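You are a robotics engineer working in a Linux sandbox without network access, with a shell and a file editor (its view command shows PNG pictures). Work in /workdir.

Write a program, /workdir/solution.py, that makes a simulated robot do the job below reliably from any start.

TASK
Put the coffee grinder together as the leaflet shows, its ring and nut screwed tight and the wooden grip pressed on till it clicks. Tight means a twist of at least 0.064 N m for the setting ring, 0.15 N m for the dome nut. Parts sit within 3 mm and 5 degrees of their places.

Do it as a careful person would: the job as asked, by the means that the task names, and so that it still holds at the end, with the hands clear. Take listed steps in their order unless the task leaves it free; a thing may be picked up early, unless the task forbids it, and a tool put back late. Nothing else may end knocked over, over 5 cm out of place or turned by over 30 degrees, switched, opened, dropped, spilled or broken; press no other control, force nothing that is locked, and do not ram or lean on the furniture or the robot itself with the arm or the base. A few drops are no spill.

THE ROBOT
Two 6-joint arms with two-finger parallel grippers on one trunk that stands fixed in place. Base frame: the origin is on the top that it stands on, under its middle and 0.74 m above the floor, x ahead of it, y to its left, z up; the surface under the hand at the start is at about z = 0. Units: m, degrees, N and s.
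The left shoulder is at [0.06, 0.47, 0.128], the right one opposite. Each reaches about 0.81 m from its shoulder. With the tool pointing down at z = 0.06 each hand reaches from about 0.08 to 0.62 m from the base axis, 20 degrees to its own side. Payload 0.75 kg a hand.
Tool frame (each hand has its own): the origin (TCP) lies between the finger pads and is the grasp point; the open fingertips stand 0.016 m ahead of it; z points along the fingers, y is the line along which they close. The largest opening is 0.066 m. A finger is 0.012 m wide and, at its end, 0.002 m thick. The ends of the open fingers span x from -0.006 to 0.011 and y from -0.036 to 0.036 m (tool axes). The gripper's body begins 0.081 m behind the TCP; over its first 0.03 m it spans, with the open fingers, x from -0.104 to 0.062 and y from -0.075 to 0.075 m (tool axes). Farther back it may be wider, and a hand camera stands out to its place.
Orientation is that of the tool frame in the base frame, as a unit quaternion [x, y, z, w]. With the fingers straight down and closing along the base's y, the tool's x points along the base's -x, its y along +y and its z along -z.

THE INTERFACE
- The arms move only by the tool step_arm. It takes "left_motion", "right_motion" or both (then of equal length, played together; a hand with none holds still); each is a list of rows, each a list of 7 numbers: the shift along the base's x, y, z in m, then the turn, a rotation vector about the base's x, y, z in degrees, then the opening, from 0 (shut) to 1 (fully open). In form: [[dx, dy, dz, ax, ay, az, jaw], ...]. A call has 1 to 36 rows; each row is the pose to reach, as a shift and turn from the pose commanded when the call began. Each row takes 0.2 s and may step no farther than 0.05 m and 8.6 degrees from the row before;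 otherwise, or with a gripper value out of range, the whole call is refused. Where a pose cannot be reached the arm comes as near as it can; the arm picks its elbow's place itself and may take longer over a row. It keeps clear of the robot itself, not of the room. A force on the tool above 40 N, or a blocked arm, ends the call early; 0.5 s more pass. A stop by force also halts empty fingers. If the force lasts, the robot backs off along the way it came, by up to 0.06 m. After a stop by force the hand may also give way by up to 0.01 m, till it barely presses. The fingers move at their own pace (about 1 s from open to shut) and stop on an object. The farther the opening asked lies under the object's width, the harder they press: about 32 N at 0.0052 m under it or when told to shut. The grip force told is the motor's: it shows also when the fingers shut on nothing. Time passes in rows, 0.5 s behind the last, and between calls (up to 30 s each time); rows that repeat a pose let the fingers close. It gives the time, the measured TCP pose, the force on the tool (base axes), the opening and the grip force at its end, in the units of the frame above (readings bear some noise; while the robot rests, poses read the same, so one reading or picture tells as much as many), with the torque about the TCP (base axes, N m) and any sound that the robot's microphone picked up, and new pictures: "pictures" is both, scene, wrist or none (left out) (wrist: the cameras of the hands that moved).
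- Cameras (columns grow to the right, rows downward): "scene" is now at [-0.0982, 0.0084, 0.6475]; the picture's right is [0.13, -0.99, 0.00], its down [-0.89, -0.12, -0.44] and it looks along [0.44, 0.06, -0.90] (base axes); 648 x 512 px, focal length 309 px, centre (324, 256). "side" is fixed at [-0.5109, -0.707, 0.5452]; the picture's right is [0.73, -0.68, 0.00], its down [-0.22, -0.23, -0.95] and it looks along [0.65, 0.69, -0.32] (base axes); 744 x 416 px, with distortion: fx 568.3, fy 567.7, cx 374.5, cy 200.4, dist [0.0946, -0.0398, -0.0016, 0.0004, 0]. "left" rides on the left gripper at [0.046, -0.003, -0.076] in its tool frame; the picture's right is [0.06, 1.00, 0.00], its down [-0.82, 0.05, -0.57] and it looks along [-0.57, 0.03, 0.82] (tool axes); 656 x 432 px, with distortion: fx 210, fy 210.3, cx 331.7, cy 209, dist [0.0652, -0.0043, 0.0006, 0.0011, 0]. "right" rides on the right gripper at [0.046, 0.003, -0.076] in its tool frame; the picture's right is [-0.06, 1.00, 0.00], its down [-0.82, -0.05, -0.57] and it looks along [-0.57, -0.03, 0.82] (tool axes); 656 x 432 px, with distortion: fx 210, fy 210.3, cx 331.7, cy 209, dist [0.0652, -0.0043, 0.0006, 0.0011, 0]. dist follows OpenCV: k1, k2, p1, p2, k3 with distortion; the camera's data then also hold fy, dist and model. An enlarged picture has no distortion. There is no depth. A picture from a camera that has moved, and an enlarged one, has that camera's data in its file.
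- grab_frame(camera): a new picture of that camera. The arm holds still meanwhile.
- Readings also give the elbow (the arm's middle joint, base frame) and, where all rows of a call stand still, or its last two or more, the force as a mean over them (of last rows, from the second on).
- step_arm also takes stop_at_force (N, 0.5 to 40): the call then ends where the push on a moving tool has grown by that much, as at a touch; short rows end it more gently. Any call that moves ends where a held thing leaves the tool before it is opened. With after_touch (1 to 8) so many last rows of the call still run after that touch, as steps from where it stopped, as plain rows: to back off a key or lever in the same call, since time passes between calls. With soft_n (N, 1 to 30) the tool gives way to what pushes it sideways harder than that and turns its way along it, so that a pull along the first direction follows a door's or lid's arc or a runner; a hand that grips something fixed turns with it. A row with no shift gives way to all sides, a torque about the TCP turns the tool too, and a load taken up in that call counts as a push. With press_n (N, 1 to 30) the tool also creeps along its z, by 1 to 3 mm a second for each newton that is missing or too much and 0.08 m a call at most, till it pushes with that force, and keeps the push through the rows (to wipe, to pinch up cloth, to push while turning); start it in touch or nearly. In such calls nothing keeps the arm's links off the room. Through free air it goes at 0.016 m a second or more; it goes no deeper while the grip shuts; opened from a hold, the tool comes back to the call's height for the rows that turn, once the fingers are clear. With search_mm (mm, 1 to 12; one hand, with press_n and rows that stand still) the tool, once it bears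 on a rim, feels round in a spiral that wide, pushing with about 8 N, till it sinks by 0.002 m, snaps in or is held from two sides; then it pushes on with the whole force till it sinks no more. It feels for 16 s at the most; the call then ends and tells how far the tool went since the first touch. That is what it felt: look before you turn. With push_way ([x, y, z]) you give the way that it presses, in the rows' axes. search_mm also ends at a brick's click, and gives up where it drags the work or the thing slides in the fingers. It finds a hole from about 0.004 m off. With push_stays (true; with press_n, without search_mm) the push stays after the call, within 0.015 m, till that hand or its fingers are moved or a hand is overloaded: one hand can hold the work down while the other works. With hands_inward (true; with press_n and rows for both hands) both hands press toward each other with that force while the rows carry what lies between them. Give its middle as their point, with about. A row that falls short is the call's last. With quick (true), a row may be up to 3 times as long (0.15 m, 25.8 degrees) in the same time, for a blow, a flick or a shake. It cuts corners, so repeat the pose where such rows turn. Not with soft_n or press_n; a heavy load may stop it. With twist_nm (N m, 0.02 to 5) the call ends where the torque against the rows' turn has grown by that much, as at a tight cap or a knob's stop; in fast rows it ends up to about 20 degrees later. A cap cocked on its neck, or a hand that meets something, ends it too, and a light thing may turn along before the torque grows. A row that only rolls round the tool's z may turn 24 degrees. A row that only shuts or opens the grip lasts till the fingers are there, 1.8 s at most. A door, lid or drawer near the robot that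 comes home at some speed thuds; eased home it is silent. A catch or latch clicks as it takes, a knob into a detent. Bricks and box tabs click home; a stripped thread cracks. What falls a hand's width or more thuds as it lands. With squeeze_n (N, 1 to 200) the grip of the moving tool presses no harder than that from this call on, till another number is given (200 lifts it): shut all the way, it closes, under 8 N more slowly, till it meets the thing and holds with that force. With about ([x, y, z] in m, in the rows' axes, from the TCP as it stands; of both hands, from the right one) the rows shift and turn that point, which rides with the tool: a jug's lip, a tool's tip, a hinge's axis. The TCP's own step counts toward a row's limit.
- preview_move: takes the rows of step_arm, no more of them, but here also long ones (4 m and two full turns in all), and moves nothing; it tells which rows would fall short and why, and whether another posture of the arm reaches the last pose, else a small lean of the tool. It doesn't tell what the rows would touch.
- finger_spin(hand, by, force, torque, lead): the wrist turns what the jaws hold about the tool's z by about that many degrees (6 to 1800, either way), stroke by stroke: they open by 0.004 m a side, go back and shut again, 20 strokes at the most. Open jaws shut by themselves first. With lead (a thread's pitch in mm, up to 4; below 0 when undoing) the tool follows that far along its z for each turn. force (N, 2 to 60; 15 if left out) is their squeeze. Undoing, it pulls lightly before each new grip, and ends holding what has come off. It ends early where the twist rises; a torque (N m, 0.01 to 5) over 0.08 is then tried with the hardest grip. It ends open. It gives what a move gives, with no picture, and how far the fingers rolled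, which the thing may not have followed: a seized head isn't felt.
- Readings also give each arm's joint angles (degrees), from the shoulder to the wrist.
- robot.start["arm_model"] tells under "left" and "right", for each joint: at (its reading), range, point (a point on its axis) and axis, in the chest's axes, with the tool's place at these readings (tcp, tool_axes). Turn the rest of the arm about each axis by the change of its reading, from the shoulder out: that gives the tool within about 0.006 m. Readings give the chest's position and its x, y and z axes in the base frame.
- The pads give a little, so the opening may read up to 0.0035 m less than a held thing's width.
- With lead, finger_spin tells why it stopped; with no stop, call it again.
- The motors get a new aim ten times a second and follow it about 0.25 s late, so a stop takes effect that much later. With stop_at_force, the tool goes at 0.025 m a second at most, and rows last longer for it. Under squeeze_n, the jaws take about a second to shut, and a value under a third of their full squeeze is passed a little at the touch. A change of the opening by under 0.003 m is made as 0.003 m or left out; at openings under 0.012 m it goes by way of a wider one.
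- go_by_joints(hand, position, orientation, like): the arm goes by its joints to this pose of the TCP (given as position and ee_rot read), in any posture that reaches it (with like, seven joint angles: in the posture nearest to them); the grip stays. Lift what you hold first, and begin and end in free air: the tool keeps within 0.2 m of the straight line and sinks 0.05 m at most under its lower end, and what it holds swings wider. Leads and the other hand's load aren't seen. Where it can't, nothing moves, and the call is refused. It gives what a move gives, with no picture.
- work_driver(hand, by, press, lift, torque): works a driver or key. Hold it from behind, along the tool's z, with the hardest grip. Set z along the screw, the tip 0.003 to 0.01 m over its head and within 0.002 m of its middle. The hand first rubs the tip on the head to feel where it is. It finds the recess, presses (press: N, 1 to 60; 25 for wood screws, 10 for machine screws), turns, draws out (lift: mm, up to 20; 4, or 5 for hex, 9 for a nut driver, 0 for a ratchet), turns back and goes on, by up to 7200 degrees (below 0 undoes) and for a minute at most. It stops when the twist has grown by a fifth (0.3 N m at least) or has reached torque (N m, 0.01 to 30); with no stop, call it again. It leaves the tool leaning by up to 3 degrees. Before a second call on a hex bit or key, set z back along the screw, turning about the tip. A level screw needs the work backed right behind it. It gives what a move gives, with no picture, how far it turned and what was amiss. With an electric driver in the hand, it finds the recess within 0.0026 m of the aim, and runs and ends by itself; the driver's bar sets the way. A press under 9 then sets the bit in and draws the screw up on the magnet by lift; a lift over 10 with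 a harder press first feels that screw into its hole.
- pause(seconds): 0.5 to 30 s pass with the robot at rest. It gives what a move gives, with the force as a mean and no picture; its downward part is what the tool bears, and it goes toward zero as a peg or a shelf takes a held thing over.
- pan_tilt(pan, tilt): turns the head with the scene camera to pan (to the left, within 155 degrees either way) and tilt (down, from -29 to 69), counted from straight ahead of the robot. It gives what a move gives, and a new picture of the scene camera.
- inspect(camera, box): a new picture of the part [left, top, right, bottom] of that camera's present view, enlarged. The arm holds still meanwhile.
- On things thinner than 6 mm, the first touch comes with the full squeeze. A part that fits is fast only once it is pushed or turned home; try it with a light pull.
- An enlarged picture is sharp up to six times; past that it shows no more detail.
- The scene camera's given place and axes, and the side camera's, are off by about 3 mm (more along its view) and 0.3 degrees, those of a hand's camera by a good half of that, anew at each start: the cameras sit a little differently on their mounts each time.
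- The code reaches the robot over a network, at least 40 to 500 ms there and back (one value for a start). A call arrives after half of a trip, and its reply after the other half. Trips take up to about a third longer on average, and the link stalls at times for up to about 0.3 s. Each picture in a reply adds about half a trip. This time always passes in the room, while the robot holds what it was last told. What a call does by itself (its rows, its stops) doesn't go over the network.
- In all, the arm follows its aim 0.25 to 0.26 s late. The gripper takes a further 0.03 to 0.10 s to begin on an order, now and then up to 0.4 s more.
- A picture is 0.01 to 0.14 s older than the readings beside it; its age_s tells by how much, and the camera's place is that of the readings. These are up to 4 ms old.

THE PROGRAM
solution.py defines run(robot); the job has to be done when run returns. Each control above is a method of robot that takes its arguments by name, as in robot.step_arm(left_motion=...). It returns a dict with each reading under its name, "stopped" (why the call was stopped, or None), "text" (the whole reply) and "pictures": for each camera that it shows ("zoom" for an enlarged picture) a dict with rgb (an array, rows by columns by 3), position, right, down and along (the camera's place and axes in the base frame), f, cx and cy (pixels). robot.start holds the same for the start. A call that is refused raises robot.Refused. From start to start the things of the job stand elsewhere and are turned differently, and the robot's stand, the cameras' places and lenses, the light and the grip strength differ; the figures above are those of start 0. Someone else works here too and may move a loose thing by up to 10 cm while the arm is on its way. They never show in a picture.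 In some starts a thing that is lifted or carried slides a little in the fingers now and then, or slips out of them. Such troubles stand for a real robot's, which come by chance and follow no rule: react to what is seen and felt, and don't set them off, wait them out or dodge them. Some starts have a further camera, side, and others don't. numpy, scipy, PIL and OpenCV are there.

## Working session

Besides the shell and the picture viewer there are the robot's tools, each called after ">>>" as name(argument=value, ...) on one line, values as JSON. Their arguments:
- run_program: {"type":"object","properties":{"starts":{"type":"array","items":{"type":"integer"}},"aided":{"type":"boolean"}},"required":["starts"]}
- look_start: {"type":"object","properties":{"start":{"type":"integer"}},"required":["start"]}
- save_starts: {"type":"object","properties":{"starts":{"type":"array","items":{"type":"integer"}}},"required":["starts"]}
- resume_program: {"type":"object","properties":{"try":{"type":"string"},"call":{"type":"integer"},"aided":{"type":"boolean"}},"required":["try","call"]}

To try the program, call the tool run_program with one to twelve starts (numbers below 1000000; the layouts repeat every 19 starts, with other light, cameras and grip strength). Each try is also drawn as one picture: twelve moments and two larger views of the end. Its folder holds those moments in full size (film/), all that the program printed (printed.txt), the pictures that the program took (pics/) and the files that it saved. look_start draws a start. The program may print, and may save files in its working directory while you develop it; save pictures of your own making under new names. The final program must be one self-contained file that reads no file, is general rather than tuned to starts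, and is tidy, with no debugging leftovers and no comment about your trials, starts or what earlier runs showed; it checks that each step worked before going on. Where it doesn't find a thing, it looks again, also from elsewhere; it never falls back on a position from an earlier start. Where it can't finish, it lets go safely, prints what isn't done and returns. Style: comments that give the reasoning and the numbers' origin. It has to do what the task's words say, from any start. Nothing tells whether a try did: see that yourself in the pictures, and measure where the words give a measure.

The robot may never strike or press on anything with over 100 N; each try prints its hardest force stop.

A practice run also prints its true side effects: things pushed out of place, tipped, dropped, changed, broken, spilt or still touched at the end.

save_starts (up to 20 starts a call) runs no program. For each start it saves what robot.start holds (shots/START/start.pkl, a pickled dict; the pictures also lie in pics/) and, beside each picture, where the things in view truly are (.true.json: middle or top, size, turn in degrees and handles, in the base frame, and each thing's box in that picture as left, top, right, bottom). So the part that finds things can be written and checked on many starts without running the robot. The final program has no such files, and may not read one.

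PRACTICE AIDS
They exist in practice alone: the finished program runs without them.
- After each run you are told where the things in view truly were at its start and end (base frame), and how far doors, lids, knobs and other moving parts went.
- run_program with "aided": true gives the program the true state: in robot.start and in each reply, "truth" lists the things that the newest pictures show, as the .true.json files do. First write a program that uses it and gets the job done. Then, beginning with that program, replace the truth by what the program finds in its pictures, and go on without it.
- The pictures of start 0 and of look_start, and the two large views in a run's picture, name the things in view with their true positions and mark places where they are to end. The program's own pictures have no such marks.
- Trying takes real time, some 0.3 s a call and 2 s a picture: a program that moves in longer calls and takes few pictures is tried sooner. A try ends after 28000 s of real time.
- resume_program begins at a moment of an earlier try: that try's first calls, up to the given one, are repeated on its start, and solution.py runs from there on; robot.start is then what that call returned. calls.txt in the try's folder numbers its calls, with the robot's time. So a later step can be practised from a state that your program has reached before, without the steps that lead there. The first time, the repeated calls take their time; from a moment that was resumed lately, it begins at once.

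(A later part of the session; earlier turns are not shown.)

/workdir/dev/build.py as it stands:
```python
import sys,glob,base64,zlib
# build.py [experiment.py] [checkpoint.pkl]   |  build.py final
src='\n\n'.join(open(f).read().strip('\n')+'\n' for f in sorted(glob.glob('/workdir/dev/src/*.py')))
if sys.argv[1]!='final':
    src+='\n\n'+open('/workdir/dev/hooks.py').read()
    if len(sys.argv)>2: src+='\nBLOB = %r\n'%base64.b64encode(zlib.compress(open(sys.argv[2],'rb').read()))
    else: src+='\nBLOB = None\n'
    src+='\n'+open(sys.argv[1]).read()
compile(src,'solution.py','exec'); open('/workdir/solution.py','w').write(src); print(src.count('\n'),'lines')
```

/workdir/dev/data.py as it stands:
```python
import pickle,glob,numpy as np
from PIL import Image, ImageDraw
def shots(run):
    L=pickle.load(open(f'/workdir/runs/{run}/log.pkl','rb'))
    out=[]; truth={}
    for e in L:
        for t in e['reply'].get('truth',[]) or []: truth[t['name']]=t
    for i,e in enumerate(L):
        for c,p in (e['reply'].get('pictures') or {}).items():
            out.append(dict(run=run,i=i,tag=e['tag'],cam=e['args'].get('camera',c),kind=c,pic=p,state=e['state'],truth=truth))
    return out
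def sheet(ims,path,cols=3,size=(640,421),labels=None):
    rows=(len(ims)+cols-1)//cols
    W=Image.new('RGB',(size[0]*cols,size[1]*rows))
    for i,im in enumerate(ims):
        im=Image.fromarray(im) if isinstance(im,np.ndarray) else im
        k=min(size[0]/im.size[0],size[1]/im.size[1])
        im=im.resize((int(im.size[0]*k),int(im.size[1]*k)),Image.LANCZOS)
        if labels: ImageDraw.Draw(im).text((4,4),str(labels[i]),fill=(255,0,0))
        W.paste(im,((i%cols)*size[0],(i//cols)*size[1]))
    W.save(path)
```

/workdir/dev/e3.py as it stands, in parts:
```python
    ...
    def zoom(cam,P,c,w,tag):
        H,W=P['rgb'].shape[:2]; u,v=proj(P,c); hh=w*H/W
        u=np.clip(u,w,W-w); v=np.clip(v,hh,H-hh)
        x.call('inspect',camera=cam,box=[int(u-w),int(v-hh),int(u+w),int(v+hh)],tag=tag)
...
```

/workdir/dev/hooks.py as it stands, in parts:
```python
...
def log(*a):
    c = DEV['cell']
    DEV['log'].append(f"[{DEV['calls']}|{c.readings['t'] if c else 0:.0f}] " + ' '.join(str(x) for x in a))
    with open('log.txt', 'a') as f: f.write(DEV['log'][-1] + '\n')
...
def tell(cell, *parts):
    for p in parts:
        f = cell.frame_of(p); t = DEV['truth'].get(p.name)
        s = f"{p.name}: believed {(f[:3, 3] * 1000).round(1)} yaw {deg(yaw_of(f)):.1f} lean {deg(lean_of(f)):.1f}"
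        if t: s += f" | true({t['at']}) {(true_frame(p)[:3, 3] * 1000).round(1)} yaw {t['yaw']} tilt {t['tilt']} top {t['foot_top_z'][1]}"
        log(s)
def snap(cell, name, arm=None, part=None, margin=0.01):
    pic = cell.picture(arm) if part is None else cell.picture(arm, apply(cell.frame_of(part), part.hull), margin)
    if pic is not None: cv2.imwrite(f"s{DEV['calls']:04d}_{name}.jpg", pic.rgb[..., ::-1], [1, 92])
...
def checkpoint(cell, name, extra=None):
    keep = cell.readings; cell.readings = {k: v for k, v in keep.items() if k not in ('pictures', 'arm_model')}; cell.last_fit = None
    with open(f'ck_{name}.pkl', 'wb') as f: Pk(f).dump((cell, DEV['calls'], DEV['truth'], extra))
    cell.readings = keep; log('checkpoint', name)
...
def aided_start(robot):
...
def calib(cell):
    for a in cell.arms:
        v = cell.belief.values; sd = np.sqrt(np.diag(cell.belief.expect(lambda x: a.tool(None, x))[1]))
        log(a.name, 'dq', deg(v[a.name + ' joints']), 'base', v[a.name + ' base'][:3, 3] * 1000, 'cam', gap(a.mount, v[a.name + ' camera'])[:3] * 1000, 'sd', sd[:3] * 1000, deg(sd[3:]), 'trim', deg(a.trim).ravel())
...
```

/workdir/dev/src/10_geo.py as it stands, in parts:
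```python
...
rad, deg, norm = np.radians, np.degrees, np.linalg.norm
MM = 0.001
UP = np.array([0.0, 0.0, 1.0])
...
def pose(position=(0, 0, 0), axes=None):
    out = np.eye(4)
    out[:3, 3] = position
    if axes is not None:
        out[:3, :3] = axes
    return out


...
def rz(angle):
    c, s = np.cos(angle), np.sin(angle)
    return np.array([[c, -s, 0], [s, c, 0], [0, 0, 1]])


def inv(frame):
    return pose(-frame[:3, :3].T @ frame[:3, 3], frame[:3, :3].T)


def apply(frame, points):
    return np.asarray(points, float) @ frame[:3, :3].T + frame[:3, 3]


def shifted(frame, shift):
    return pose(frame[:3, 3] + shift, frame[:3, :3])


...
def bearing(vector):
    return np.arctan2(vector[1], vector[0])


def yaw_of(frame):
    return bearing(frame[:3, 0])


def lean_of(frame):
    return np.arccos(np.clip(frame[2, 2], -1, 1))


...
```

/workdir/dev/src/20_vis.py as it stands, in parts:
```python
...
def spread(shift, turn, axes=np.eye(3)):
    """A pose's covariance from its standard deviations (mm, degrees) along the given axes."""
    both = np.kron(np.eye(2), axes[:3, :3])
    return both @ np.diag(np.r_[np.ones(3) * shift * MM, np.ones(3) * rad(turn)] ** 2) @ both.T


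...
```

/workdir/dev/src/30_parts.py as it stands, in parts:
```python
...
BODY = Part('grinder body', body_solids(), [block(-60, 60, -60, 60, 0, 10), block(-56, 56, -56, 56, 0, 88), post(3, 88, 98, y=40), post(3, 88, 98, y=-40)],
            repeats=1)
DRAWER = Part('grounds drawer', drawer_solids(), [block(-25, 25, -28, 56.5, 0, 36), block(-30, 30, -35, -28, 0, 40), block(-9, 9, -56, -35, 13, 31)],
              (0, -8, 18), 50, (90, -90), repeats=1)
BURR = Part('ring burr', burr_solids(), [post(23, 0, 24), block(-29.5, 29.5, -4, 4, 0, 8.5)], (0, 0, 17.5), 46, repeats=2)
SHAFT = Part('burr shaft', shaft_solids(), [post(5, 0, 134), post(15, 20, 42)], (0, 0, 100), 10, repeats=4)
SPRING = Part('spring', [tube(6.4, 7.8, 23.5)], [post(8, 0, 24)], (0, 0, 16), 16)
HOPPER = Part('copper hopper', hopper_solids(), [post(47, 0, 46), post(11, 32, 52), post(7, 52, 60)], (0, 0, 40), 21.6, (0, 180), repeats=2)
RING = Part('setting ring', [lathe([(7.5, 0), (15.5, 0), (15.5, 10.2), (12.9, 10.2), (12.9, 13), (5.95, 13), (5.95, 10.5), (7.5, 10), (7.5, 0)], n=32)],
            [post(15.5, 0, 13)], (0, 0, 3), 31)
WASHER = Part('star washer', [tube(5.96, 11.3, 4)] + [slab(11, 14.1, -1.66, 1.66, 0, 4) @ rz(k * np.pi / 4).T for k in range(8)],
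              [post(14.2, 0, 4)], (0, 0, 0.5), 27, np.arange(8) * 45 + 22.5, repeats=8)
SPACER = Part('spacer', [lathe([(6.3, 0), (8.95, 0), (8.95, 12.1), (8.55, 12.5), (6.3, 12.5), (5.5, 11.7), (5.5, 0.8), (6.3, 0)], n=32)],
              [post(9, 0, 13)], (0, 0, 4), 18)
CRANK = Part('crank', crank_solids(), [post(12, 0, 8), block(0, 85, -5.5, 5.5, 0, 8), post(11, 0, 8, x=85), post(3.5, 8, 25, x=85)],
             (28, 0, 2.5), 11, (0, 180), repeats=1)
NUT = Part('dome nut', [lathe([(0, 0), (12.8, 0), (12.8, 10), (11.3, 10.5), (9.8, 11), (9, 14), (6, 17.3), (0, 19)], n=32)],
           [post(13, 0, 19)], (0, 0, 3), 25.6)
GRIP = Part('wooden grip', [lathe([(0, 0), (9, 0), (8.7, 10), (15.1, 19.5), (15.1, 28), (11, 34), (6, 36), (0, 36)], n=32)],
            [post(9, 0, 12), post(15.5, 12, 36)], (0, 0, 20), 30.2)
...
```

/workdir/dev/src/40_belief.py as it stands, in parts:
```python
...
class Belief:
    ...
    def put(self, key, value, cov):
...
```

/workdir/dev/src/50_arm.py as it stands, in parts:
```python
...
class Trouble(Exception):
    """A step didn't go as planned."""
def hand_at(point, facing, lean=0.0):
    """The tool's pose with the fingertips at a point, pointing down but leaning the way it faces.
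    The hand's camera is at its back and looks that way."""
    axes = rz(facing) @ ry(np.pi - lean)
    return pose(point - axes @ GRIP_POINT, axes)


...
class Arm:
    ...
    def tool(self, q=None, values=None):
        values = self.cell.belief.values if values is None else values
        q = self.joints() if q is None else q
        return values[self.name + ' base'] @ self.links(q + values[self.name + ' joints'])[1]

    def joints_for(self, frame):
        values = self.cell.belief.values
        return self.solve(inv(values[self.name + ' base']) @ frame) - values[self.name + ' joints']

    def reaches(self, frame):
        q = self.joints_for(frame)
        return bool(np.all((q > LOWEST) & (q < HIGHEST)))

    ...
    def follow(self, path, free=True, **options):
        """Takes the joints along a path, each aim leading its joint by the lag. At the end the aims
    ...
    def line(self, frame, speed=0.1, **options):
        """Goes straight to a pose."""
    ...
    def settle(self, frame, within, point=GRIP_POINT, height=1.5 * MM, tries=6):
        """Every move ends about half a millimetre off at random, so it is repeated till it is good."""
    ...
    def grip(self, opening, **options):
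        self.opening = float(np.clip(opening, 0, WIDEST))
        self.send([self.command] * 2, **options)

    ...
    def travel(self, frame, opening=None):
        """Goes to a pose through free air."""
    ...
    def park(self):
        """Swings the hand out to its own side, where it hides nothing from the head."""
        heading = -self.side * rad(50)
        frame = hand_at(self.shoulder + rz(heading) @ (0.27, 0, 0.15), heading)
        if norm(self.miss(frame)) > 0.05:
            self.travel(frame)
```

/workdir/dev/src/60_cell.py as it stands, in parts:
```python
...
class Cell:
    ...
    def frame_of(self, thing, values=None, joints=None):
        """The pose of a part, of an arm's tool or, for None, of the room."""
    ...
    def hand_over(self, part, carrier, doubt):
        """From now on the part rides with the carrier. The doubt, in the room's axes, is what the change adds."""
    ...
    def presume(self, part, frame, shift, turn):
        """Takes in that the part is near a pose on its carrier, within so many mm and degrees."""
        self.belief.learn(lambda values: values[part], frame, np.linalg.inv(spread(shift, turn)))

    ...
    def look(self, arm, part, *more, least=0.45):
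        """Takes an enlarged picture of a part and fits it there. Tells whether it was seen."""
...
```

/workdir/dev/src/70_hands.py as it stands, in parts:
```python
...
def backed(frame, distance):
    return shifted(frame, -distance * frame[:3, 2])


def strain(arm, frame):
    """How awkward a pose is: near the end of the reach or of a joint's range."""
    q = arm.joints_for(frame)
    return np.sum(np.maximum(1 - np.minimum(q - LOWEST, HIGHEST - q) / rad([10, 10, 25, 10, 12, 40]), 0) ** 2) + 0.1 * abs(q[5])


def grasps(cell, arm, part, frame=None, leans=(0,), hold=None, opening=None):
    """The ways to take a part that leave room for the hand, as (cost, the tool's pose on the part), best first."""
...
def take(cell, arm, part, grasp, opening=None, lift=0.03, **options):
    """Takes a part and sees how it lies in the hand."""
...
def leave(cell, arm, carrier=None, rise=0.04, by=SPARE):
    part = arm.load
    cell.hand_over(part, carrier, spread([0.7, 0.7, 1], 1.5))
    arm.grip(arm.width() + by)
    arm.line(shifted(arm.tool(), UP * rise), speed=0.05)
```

View /workdir/pics/lay.png

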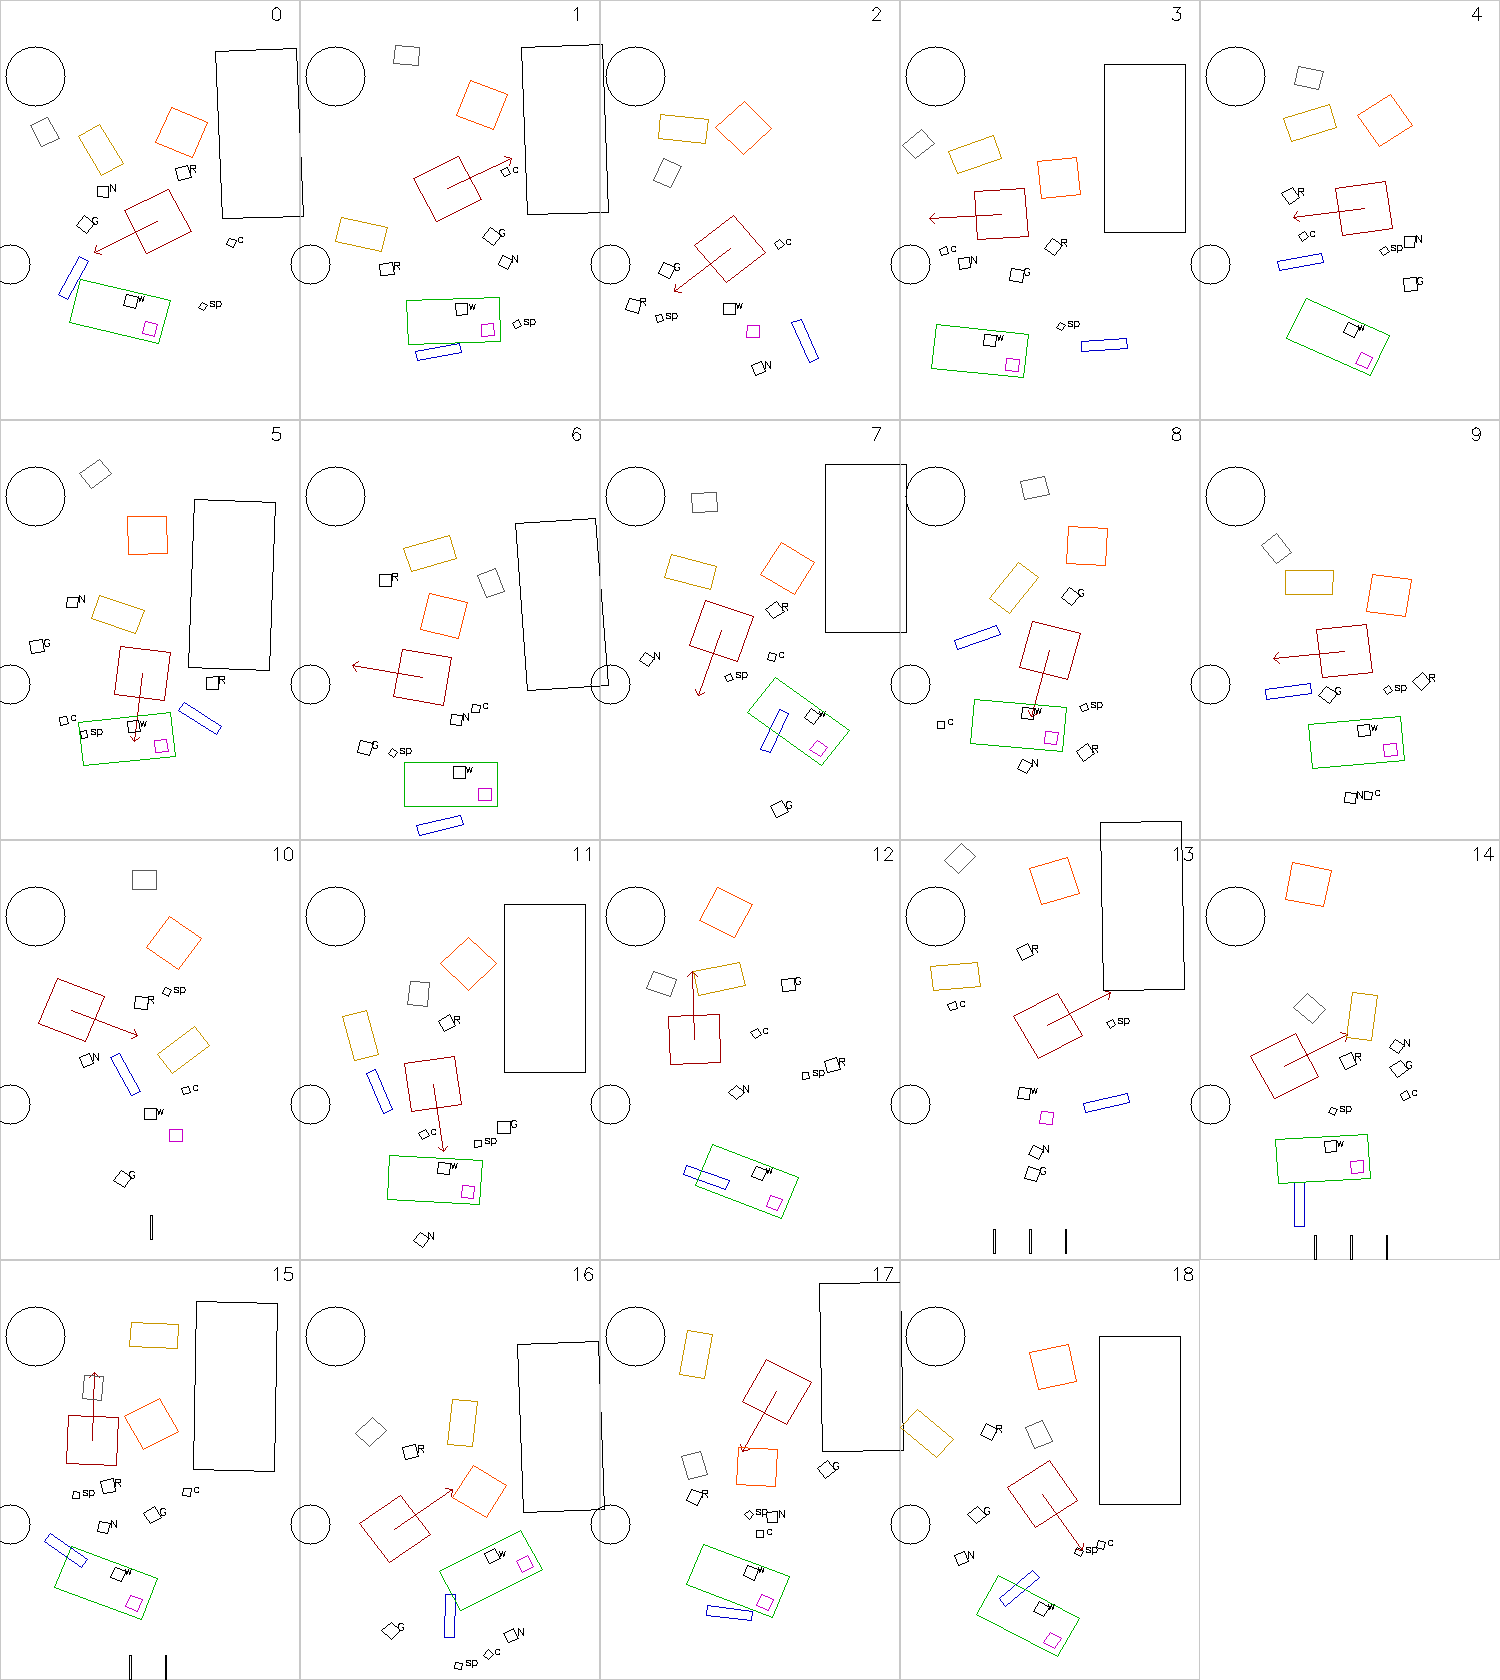

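```bash
cd /workdir; ls runs/002_start0 runs/002_start0/pics runs/003_start0 runs/003_start0/pics runs/006_start6 | head -150; cat runs/010_start6/log.txt | cut -c1-220 | head -80
```

```text
runs/002_start0:
calls.txt
film
film.png
pics
printed.txt
solution.py

runs/002_start0/pics:
000_left.json
000_left.png
000_right.json
000_right.png
000_scene.json
000_scene.png
000_side.json
000_side.png
001_left.json
001_left.png
001_right.json
001_right.png
001_scene.json
001_scene.png
002_scene.json
002_scene.png
003_zoom.json
003_zoom.png
004_zoom.json
004_zoom.png
005_zoom.json
005_zoom.png
006_zoom.json
006_zoom.png
007_zoom.json
007_zoom.png

runs/003_start0:
calls.txt
film
film.png
pics
printed.txt
solution.py

runs/003_start0/pics:
000_left.json
000_left.png
000_right.json
000_right.png
000_scene.json
000_scene.png
000_side.json
000_side.png
002_scene.json
002_scene.png
003_zoom.json
003_zoom.png
004_scene.json
004_scene.png
005_zoom.json
005_zoom.png
006_zoom.json
006_zoom.png
007_zoom.json
007_zoom.png
008_zoom.json
008_zoom.png
009_zoom.json
009_zoom.png
010_zoom.json
010_zoom.png
011_left.json
011_left.png
013_zoom.json
013_zoom.png

runs/006_start6:
calls.txt
film
film.png
log.pkl
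pics
printed.txt
solution.py
[1|0]   fit left fingers 0.95 chi 0 sd 0.0 d [-1.5 -0.2 -2.8] [ 0.  -0.1  0. ] f0001_1_l_fingers.jpg
[4|7]   move l n=23 at [233.7 677.3 279.4] miss [0.1 0.5 1.4] [ 0.  -0.1 -0.2] F [1.6, 2.4, 1.0] w 66.0
[5|7]   fit right fingers 0.96 chi 0 sd 0.0 d [1.  0.1 2.5] [0. 0. 0.] f0005_2_r_fingers.jpg
[8|14]   move r n=19 at [ 233.6 -673.5  278.1] miss [0.  3.3 0.1] [-0.1  0.   0.1] F [-0.6, 0.8, -0.9] w 66.0
[10|15]   fit scene grinder body 0.76 chi 2 sd 4.4 d [ 5.   0.2 -1.3] [0.  0.4 0. ] f0010_3_s_body.jpg
[12|22]   move l n=24 at [265.6  15.7 149.3] miss [-1.4 -2.3 -0.7] [ 0.2 -0.1  0.1] F [-2.0, 2.0, -2.8] w 66.0
[13|22]   fit left grinder body 0.94 chi 0 sd 20.0 d [-2.1  4.1  1. ] [-0.8  0.9 -0.8] f0013_4_l_body.jpg
[13|22] left dq [-0.05  0.09  0.06  0.3   0.6  -1.14] base [ 3.21  1.11 -0.49] cam [-1.64  1.51  2.19] sd [0.9  0.87 0.52] [0.43 0.45 0.34] trim [ 0.14  0.23 -0.25 -0.05  0.07  0.19  0.02  0.1  -0.36 -0.02  0.2  -0.04]
[13|22] right dq [0. 0. 0. 0. 0. 0.] base [0. 0. 0.] cam [ 1.53 -0.85 -1.97] sd [13.21 13.4   5.35] [2.83 2.73 2.6 ] trim [ 0.08 -0.07  0.2   0.    0.01  0.06  0.24 -0.22  0.07  0.    0.    0.19]
[14|27]   move l n=18 at [267.6  19.5 148.3] miss [ 0.6  1.5 -1.7] [ 0.1 -0.2 -0. ] F [2.3, -4.7, 1.2] w 66.0
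[15|27]   fit left grinder body 0.96 chi 1 sd 1.1 d [-0.5 -0.6 -0.3] [ 0.1 -0.1 -0.1] f0015_5_l_body.jpg
[15|27] left dq [-0.05  0.09  0.07  0.38  0.69 -1.19] base [ 3.64  1.05 -0.29] cam [-1.61  1.49  2.28] sd [0.72 0.69 0.47] [0.26 0.29 0.31] trim [ 0.12  0.18  0.12 -0.08 -0.02  0.16 -0.02 -0.05 -0.24 -0.11 -0.06 -0.05]
[15|27] right dq [0. 0. 0. 0. 0. 0.] base [0. 0. 0.] cam [ 1.53 -0.85 -1.97] sd [13.21 13.4   5.35] [2.83 2.73 2.6 ] trim [ 0.08 -0.07  0.2   0.    0.01  0.06  0.24 -0.22  0.07  0.    0.    0.19]
[17|36]   move l n=32 at [266.   17.1 147.2] miss [-0.8 -1.  -2.8] [0.  0.3 0. ] F [2.5, -7.2, 2.3] w 66.0
[18|36]   fit left grinder body 0.94 chi 1 sd 0.6 d [0.  0.4 0.2] [-0.1 -0.  -0. ] f0018_6_l_body.jpg
[18|36] left dq [-0.06  0.07  0.1   0.32  0.65 -1.21] base [ 3.33  0.98 -0.34] cam [-1.64  1.47  2.24] sd [0.64 0.64 0.45] [0.21 0.21 0.29] trim [ 0.15  0.29  0.13  0.03 -0.11  0.17 -0.02 -0.01 -0.19 -0.07 -0.09 -0.02]
[18|36] right dq [0. 0. 0. 0. 0. 0.] base [0. 0. 0.] cam [ 1.53 -0.85 -1.97] sd [13.21 13.4   5.35] [2.83 2.73 2.6 ] trim [ 0.08 -0.07  0.2   0.    0.01  0.06  0.24 -0.22  0.07  0.    0.    0.19]
[19|41]   move l n=18 at [260.4  34.1 145.3] miss [ 0.6  0.7 -0.9] [0.2 0.2 0.1] F [0.5, -1.4, -1.5] w 66.0
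[20|41]   fit left grinder body 0.88 chi 1 sd 0.7 d [-0.5  0.3 -0.1] [-0.  -0.1 -0. ] f0020_7_l_body.jpg
[20|41] left dq [-0.29 -0.03  0.16  0.4   0.73 -1.52] base [ 2.26 -0.21 -0.88] cam [-1.66  1.46  2.23] sd [0.64 0.64 0.46] [0.15 0.17 0.26] trim [ 0.13  0.31  0.12  0.04 -0.08  0.15 -0.08  0.03 -0.19 -0.03 -0.01 -0.03]
[20|41] right dq [0. 0. 0. 0. 0. 0.] base [0. 0. 0.] cam [ 1.53 -0.85 -1.97] sd [13.21 13.4   5.35] [2.83 2.73 2.6 ] trim [ 0.08 -0.07  0.2   0.    0.01  0.06  0.24 -0.22  0.07  0.    0.    0.19]
[20|41] checkpoint cal
[21|44]   move l n=8 at [228.   26.3 139. ] miss [0.4 1.3 1.5] [-0.  -0.1  0.1] F [-0.2, 2.7, -1.8] w 48.0
[22|44]   fit left grinder body 0.96 chi 1 sd 0.4 d [ 0.1  0.3 -0. ] [-0.  0.  0.] f0022_8_l_body.jpg
[23|46]   move l n=2 at [228.4  25.9 107.7] miss [0.7 0.8 2.2] [-0.2 -0.2 -0. ] F [0.2, -1.3, 0.3] w 48.0
[24|46]   fit left grinder body 0.96 chi 1 sd 0.3 d [-0.   0.3 -0. ] [ 0. -0. -0.] f0024_9_l_body.jpg
[25|47]   move l n=1 at [228.5  25.2 107.2] miss [0.9 0.2 1.7] [-0.1 -0.1 -0. ] F [-1.4, 4.1, -1.6] w 48.0
[26|49]   move l n=3 at [227.9  24.9  81. ] miss [ 0.3 -0.2  0.9] [ 0.1 -0.  -0. ] F [-1.0, 3.7, -2.3] w 48.0
[27|51]   move l n=1 at [228.5  23.3  80.6] miss [ 0.8 -1.7  2.6] [-0.3 -0.2 -0. ] F [0.5, -2.4, 0.5] w 48.0
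[28|52]   move l n=1 at [227.6  25.1  77.3] miss [-0.   0.  -0.8] [ 0.  -0.1 -0. ] F [-0.5, -1.0, 0.0] w 48.0
[30|55]   move l n=3 at [225.1  28.7  88.9] miss [ -2.7   3.2 -13.5] [ 1.6  1.1 -0.1] F [0.5, -0.5, -12.8] w 33.6
[31|55]   fit left grinder body 0.77 chi 24 sd 1.0 d [-3.4 -0.7  2.3] [-0.5 -1.7 -1.7] f0031_0_l_body.jpg
[32|57] [-0.3, 2.0, -14.6] [-0.07, 0.49, -0.02] 0.0336
[33|57] grinder body: believed [259.1  23.4   8.5] yaw -99.8 lean 3.8 | true(33) [262.  22.   3.] yaw -100.0 tilt 4 top 0.11
[34|59]   move l n=5 at [226.5  13.4  81.5] miss [-0.3  1.3 -7.5] [ 0.8  0.4 -0.9] F [1.6, -1.2, -8.3] w 33.3
[36|59]   fit left grinder body 0.44 chi 2 sd 0.3 d [0.  0.1 0.1] [ 0. -0.  0.] f0036_1_l_body.jpg
[36|59] grinder body: believed [258.3  25.6   1. ] yaw -72.0 lean 4.2 | true(36) [264.  24.   0.] yaw -73.0 tilt 2 top 0.101
[37|62]   move l n=4 at [224.5  11.8  77.6] miss [-2.2 -1.1 21.3] [-1.7 -0.6 -0.1] F [-2.3, 2.0, 16.0] w 33.3
[39|66]   move l n=4 at [225.4   9.6 121.9] miss [ 1.  -2.1  4.5] [-0.6 -0.3  0.1] F [0.2, -1.2, -0.4] w 49.2
[40|66]   fit left grinder body 0.59 chi 5 sd 0.8 d [ 0.4  0.9 -2. ] [-0.2  0.   0.4] f0040_2_l_body.jpg
[40|66] grinder body: believed [257.4  22.1  -0.8] yaw -72.4 lean 3.5 | true(40) [262.  24.   0.] yaw -73.0 tilt 0 top 0.098
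[40|66] left dq [-0.16 -0.01  0.22  0.49  0.68 -1.33] base [ 3.83  0.48 -0.53] cam [-1.65  1.46  2.29] sd [0.56 0.57 0.44] [0.14 0.12 0.26] trim [ 0.05 -0.01 -0.13 -0.06  0.13 -0.25 -0.1   0.28 -0.1  -0.06  0.46 -0.09]
[40|66] right dq [0. 0. 0. 0. 0. 0.] base [0. 0. 0.] cam [ 1.53 -0.85 -1.97] sd [13.21 13.4   5.35] [2.83 2.73 2.6 ] trim [ 0.08 -0.07  0.2   0.    0.01  0.06  0.24 -0.22  0.07  0.    0.    0.19]
```

View /workdir/runs/010_start6/pics/011_scene.png

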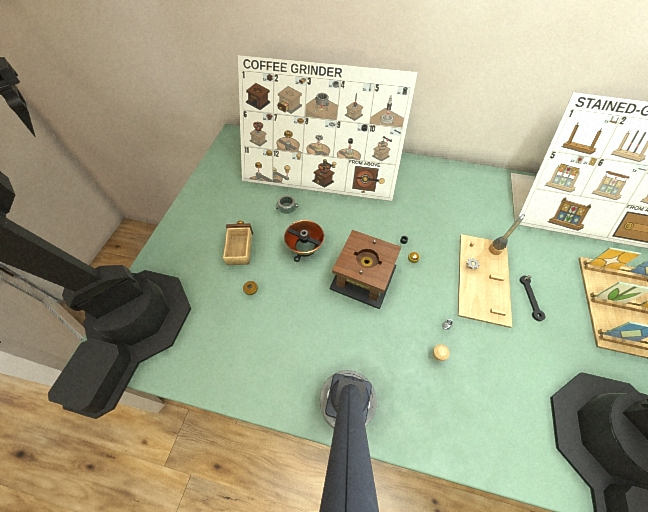

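```bash
cd /workdir/dev; python3 -c "
from PIL import Image
from data import sheet
import glob
F=sorted(glob.glob('/workdir/runs/003_start0/pics/*zoom.png'))
print(F)
sheet([Image.open(f) for f in F[1:7]],'/workdir/pics/a.png',3,(648,512),[f.split('/')[-1] for f in F[1:7]])
"
```

```text
['/workdir/runs/003_start0/pics/003_zoom.png', '/workdir/runs/003_start0/pics/005_zoom.png', '/workdir/runs/003_start0/pics/006_zoom.png', '/workdir/runs/003_start0/pics/007_zoom.png', '/workdir/runs/003_start0/pics/008_zoom.png', '/workdir/runs/003_start0/pics/009_zoom.png', '/workdir/runs/003_start0/pics/010_zoom.png', '/workdir/runs/003_start0/pics/013_zoom.png']
```

View /workdir/pics/a.png

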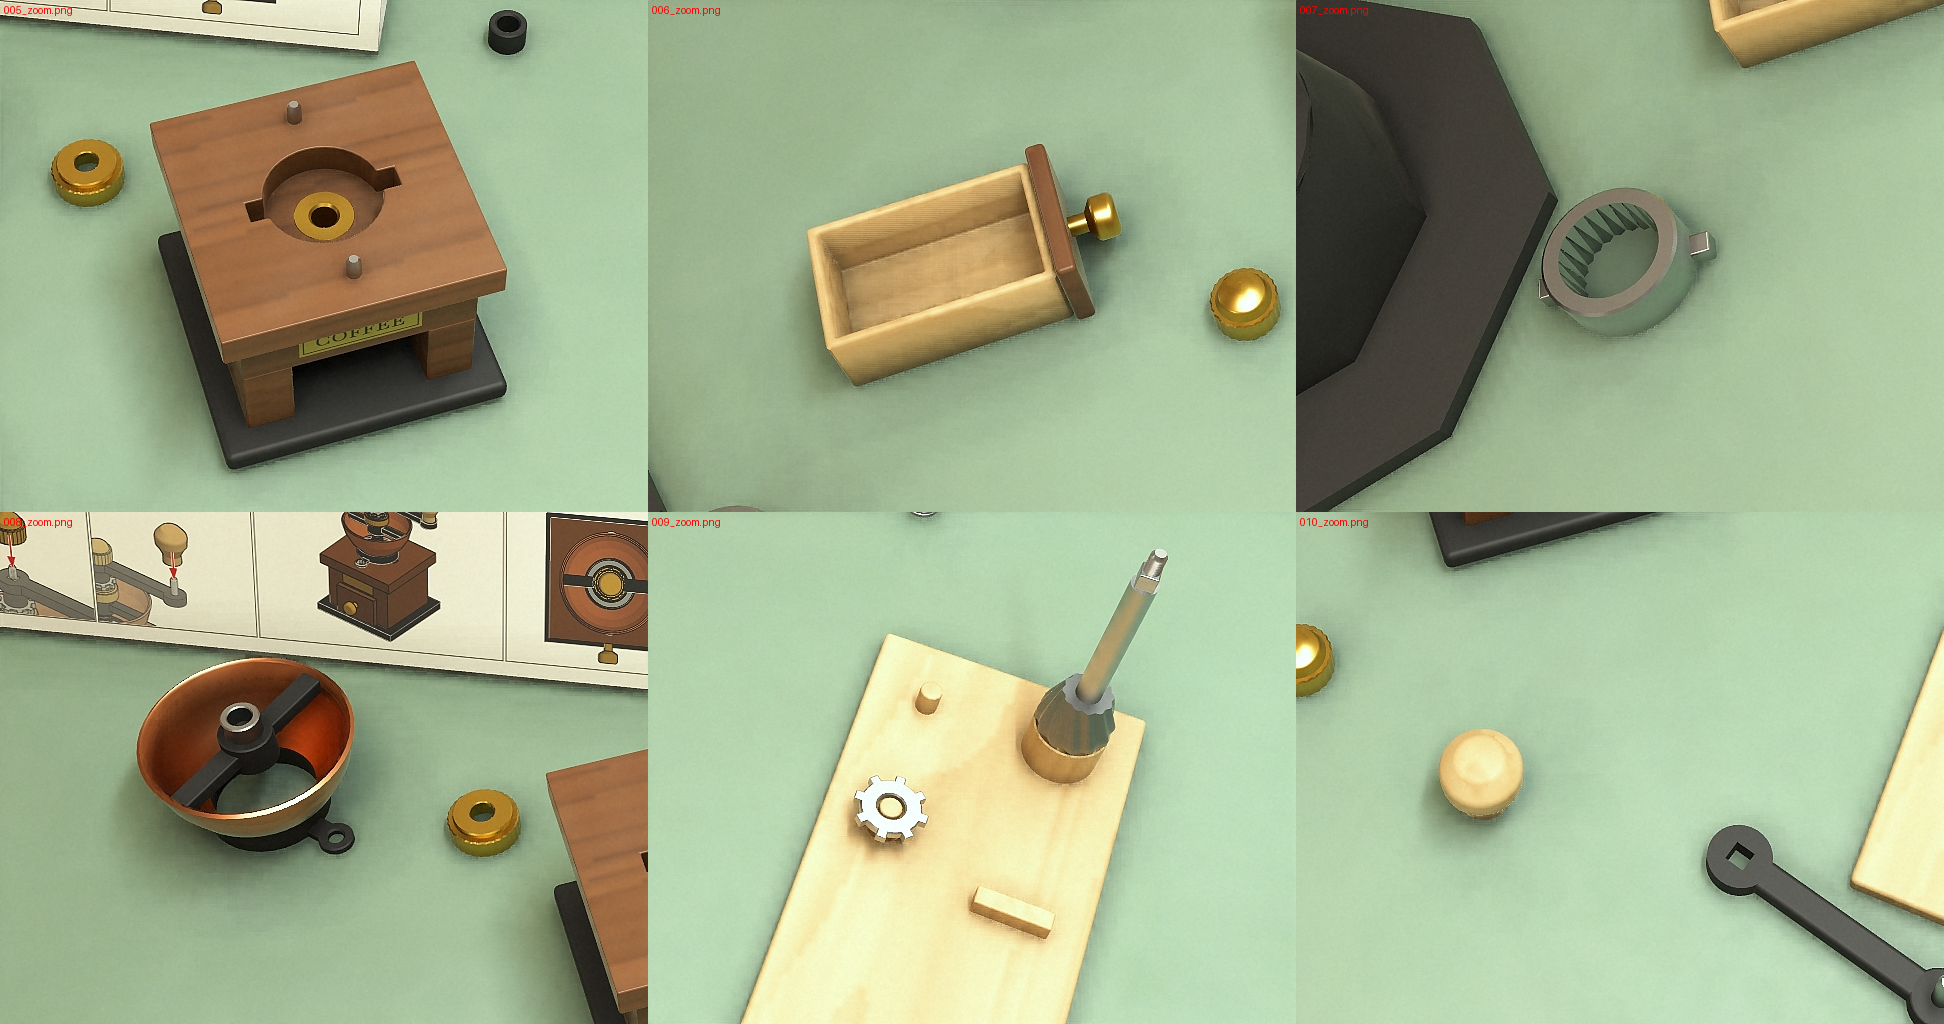

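```bash
cd /workdir/dev; cat > x2.py <<'EOF'
SEATS = {DRAWER: (BODY, (0, -22, 10)), BURR: (BODY, (0, 0, 74)), SHAFT: (BODY, (0, 0, 54.2)), SPRING: (SHAFT, (0, 0, 42)), HOPPER: (BODY, (0, 0, 88)),
         RING: (HOPPER, (0, 0, 52)), WASHER: (RING, (0, 0, 13)), SPACER: (WASHER, (0, 0, 4)), CRANK: (SHAFT, (0, 0, 117)), NUT: (CRANK, (0, 0, 8)), GRIP: (CRANK, (85, 0, 8))}
def seat(cell, part, yaw=0):
    base, at = SEATS[part]
    return pose(apply(cell.frame_of(base), np.array(at) * MM), rz(yaw_of(cell.frame_of(base if part is CRANK else BODY)) + yaw))
def yaws(part):
    return np.arange(part.repeats or 24) * 2 * np.pi / (part.repeats or 24)
def choose(cell, part, top, leans=(0,)):
    best = []
    for arm in cell.arms:
        for cost, g in grasps(cell, arm, part, leans=leans):
            for yaw in yaws(part):
                ps = [shifted(seat(cell, part, yaw) @ g, UP * u) for u in (0, top)]
                if all(arm.reaches(p) for p in ps): best.append((cost + strain(arm, ps[1]), arm, g, yaw))
    if not best: raise Trouble('no way for ' + part.name)
    return min(best, key=lambda b: b[0])[1:]
def height(cell, part): return cell.frame_of(part)[2, 3] - seat(cell, part)[2, 3]
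def off(cell, part):
    f = cell.frame_of(part); log(f'   {part.name} off', (f[:3, 3] - seat(cell, part)[:3, 3]) * 1000, 'lean', round(deg(lean_of(f)), 1))
def sink(cell, arm, part, aim, stride=0.005, floor=-0.006):
    h = height(cell, part); tries = 0
    while h > floor:
        arm.line(aim(h - stride), speed=0.03, free=False); off(cell, part)
        if h - height(cell, part) < 0.3 * stride:
            arm.line(aim(h - stride - 0.003), speed=0.03, free=False); off(cell, part)
        moved, h = h - height(cell, part), height(cell, part)
        if moved < 0.4 * stride:
            if h < 0.002 or tries == 3: break
            tries += 1; log('hung', h); snap(cell, 'hung', None, part, 0.02); snap(cell, 'hung', arm, part, 0.02)
            r = 0.001 + 0.001 * tries
            arm.follow([arm.joints_for(shifted(aim(h - 0.004), r * min(1, (k + 1) / 6, (17 - k) / 3) * np.array([np.cos(k * 0.8), np.sin(k * 0.8), 0]))) for k in range(18)], free=False)
            off(cell, part); h = height(cell, part)
    return h
def views(cell, arm, part, name):
    snap(cell, name + '_s', None, part, 0.025); snap(cell, name + '_w', arm, part, 0.025); tell(cell, part)
def mount(cell, part, clear, targets, **opt):
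    log('=====', part.name)
    arm, g, yaw = choose(cell, part, clear + 0.02)
    for a in cell.arms:
        if a is not arm: a.park()
    take(cell, arm, part, g, lift=0.035, **opt); views(cell, arm, part, 'held')
    def aim(up): return shifted(seat(cell, part, yaw) @ inv(cell.belief.values[part]), UP * up)
    side = -aim(0)[:3, 0] * (0.02 if part not in (BURR, SHAFT, HOPPER) else 0)
    arm.travel(shifted(aim(clear + 0.018), side))
    for t in targets: cell.look(arm, t)
    cell.look(arm, part)
    arm.line(aim(clear + 0.004)); arm.settle(aim(clear + 0.004), 0.7 * MM, point=cell.belief.values[part][:3, 3], tries=4)
    views(cell, arm, part, 'over'); off(cell, part)
    h = sink(cell, arm, part, aim)
    views(cell, arm, part, 'down')
    return arm, aim
def done(cell, arm, part, rise):
    leave(cell, arm, SEATS[part][0], rise=rise, by=0.01)
    cell.presume(part, pose(np.array(SEATS[part][1]) * MM, rz(yaw_of(cell.belief.values[part]))), [0.7, 0.7, 1.5], [1.5, 1.5, 10] if part is SHAFT else [0.5, 0.5, 10])
    cell.look(arm, part); views(cell, arm, part, 'left'); checkpoint(cell, part.name.split()[-1])
def drawer(cell):
    L = cell.left; log('===== drawer'); best = []
    for cost, g in grasps(cell, L, DRAWER, leans=(0, 20, -20)):
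        if g[1, 2] < -0.01: continue
        ps = [seat(cell, DRAWER) @ pose((0, -d, u)) @ g for d, u in ((0.095, 0.05), (0.095, 0), (0.045, 0))]
        if all(L.reaches(p) for p in ps): best.append((cost + strain(L, ps[1]) - 3 * g[1, 2], g))
    g = min(best, key=lambda b: b[0])[1]; log(g)
    take(cell, L, DRAWER, g); views(cell, L, DRAWER, 'held')
    def aim(out, up=0.0012): return seat(cell, DRAWER) @ pose((0, -out, up)) @ inv(cell.belief.values[DRAWER])
    L.travel(aim(0.105, 0.03)); cell.look(L, BODY); cell.look(L, DRAWER)
    L.line(aim(0.100, 0.002)); cell.look(L, BODY); views(cell, L, BODY, 'front')
    L.line(aim(0.089)); L.settle(aim(0.089), 0.8 * MM, point=apply(cell.belief.values[DRAWER], (0, 0.056, 0)), height=0.7 * MM); off(cell, DRAWER)
    for out in (0.08, 0.07, 0.055, 0.04 if g[1, 2] > 0.1 else 0.05):
        L.line(aim(out), speed=0.03, free=False); off(cell, DRAWER)
    views(cell, L, DRAWER, 'in')
    cell.hand_over(DRAWER, BODY, spread(1, 2)); L.grip(0.062); L.line(backed(L.tool(), 0.045)); cell.look(L, DRAWER); views(cell, L, DRAWER, 'left')
    opts = []
    for facing, lean in ((90, 20), (-90, -20), (90, 0), (-90, 0)):
        k = hand_at(np.array([0, -0.056 - 0.006, 0.021]), rad(facing), rad(lean))
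        if all(L.reaches(seat(cell, DRAWER) @ pose((0, -d, u)) @ k) for d, u in ((0.06, 0.05), (0.06, 0), (0, 0))): opts.append(k)
    k = opts[0]
    out = -(inv(seat(cell, DRAWER)) @ cell.frame_of(DRAWER))[1, 3]; log('out', out)
    L.travel(seat(cell, DRAWER) @ pose((0, -out - 0.012, 0.04)) @ k, 0.004)
    L.line(seat(cell, DRAWER) @ pose((0, -out - 0.012, 0)) @ k)
    for d in (0.03, 0.015, 0.005, 0, -0.004, -0.008):
        L.line(seat(cell, DRAWER) @ pose((0, -d, 0)) @ k, speed=0.04, free=False); log('push', d, (inv(seat(cell, DRAWER)) @ L.tool() @ inv(k))[:3, 3] * 1000)
    L.line(seat(cell, DRAWER) @ pose((0, -0.015, 0)) @ k); L.line(seat(cell, DRAWER) @ pose((0, -0.02, 0.03)) @ k)
    cell.belief.put(DRAWER, pose(np.array(SEATS[DRAWER][1]) * MM), spread(1.5, 1)); L.grip(0.066)
    cell.look(L, BODY); cell.look(L, DRAWER); views(cell, L, BODY, 'shut'); tell(cell, DRAWER); checkpoint(cell, 'drawer')
@guarded
def run(robot):
    cell = aided_start(robot); L = cell.left
    cell.look(None, BODY)
    B = cell.frame_of(BODY)
    for arm in cell.arms:
        hd = bearing(B[:3, 3] - arm.shoulder)
        for facing, lean in ((0, 25), (90, 0), (-90, 0)):
            f = backed(hand_at(apply(B, (0, 0, 0.11)), hd + rad(facing), rad(lean)), 0.04)
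            if arm.reaches(f): arm.travel(f); cell.look(arm, BODY)
        arm.park()
    calib(cell); checkpoint(cell, 'cal')
    try: drawer(cell)
    except Trouble as e: log('TROUBLE', e); L.grip(0.066); cell.hand_over(DRAWER, None, spread(3, 3))
    arm, aim = mount(cell, BURR, 0.014, [BODY]); done(cell, arm, BURR, 0.04)
    arm, aim = mount(cell, SHAFT, 0.044, [BODY, BURR]); done(cell, arm, SHAFT, 0.05)
    arm, aim = mount(cell, SPRING, 0.092, [BODY, SHAFT]); done(cell, arm, SPRING, 0.1)
    arm, aim = mount(cell, HOPPER, 0.101, [BODY, SHAFT]); done(cell, arm, HOPPER, 0.08)
EOF
python3 build.py x2.py
```

```text
1318 lines
```

>>> run_program(starts=[6], aided=true)

```text
start 6: the program ran to its end; ended at 165 s after 97 calls; force stops 0; side effects: none; picture: runs/011_start6/film.png
truly, at the start (base frame, m): grinder body middle [0.267, 0.018, 0.049], turned -100.0 degrees; grounds drawer middle [0.285, 0.328, 0.02], turned 107.0 degrees; ring burr middle [0.429, 0.253, 0.012], turned -69.0 degrees; burr shaft middle [0.415, -0.275, 0.075], turned -90.0 degrees; spring middle [0.196, -0.172, 0.012], turned 51.0 degrees; copper hopper middle [0.318, 0.171, 0.03], turned 76.0 degrees; star washer middle [0.355, -0.22, 0.02], turned -90.0 degrees; spacer middle [0.394, -0.061, 0.007], turned 173.0 degrees; crank middle [0.308, -0.352, 0.013], turned 14.0 degrees; setting ring middle [0.179, 0.26, 0.007], turned 90.0 degrees; dome nut middle [0.348, -0.089, 0.01], turned 86.0 degrees; wooden grip middle [0.13, -0.159, 0.018], turned 75.0 degrees; parts board middle [0.335, -0.25, 0.015], turned -90.0 degrees; grinder leaflet middle [0.598, 0.2, 0.133], turned -86.0 degrees; leaf pane middle [0.335, -0.507, 0.046], turned -90.0 degrees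; blue pane middle [0.25, -0.507, 0.046], turned -90.0 degrees
truly, at the end (base frame, m): grinder body middle [0.267, 0.018, 0.049], turned -100.0 degrees; grounds drawer middle [0.325, 0.366, 0.057], turned 70.0 degrees; ring burr middle [0.267, 0.017, 0.101], turned 76.0 degrees; burr shaft middle [0.415, -0.275, 0.075], turned -90.0 degrees; spring middle [0.196, -0.172, 0.012], turned 51.0 degrees; copper hopper middle [0.318, 0.171, 0.03], turned 76.0 degrees; star washer middle [0.355, -0.22, 0.02], turned -90.0 degrees; spacer middle [0.394, -0.061, 0.007], turned 173.0 degrees; crank middle [0.308, -0.352, 0.013], turned 14.0 degrees; setting ring middle [0.179, 0.26, 0.007], turned 90.0 degrees; dome nut middle [0.348, -0.089, 0.01], turned 86.0 degrees; wooden grip middle [0.13, -0.159, 0.018], turned 75.0 degrees; tulip pane middle [0.25, -0.593, 0.046], turned -90.0 degrees; amber pane middle [0.335, -0.593, 0.046], turned -90.0 degrees; blue pane middle [0.25, -0.507, 0.046], turned -90.0 degrees; leaf pane middle [0.335, -0.507, 0.046], turned -90.0 degrees
truly, parts that move: hall door turns from 0 (shut) to 100 (open) degrees: 69 at the start, 69 to 69 on the way, 69 at the end
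[97|164] Traceback (most recent call last):
  File "solution.py", line 1210, in run
    try: main(robot)
         ~~~~^^^^^^^
  File "solution.py", line 1316, in run
    arm, aim = mount(cell, SHAFT, 0.044, [BODY, BURR]); done(cell, arm, SHAFT, 0.05)
               ~~~~~^^^^^^^^^^^^^^^^^^^^^^^^^^^^^^^^^^
  File "solution.py", line 1254, in mount
    arm, g, yaw = choose(cell, part, clear + 0.02)
                  ~~~~~~^^^^^^^^^^^^^^^^^^^^^^^^^^
  File "solution.py", line 1231, in choose
    if not best: raise Trouble('no way for ' + part.name)
                 ^^^^^^^^^^^^^^^^^^^^^^^^^^^^^^^^^^^^^^^^
<run_path>.Trouble: no way for burr shaft

calls 97 real 234
```

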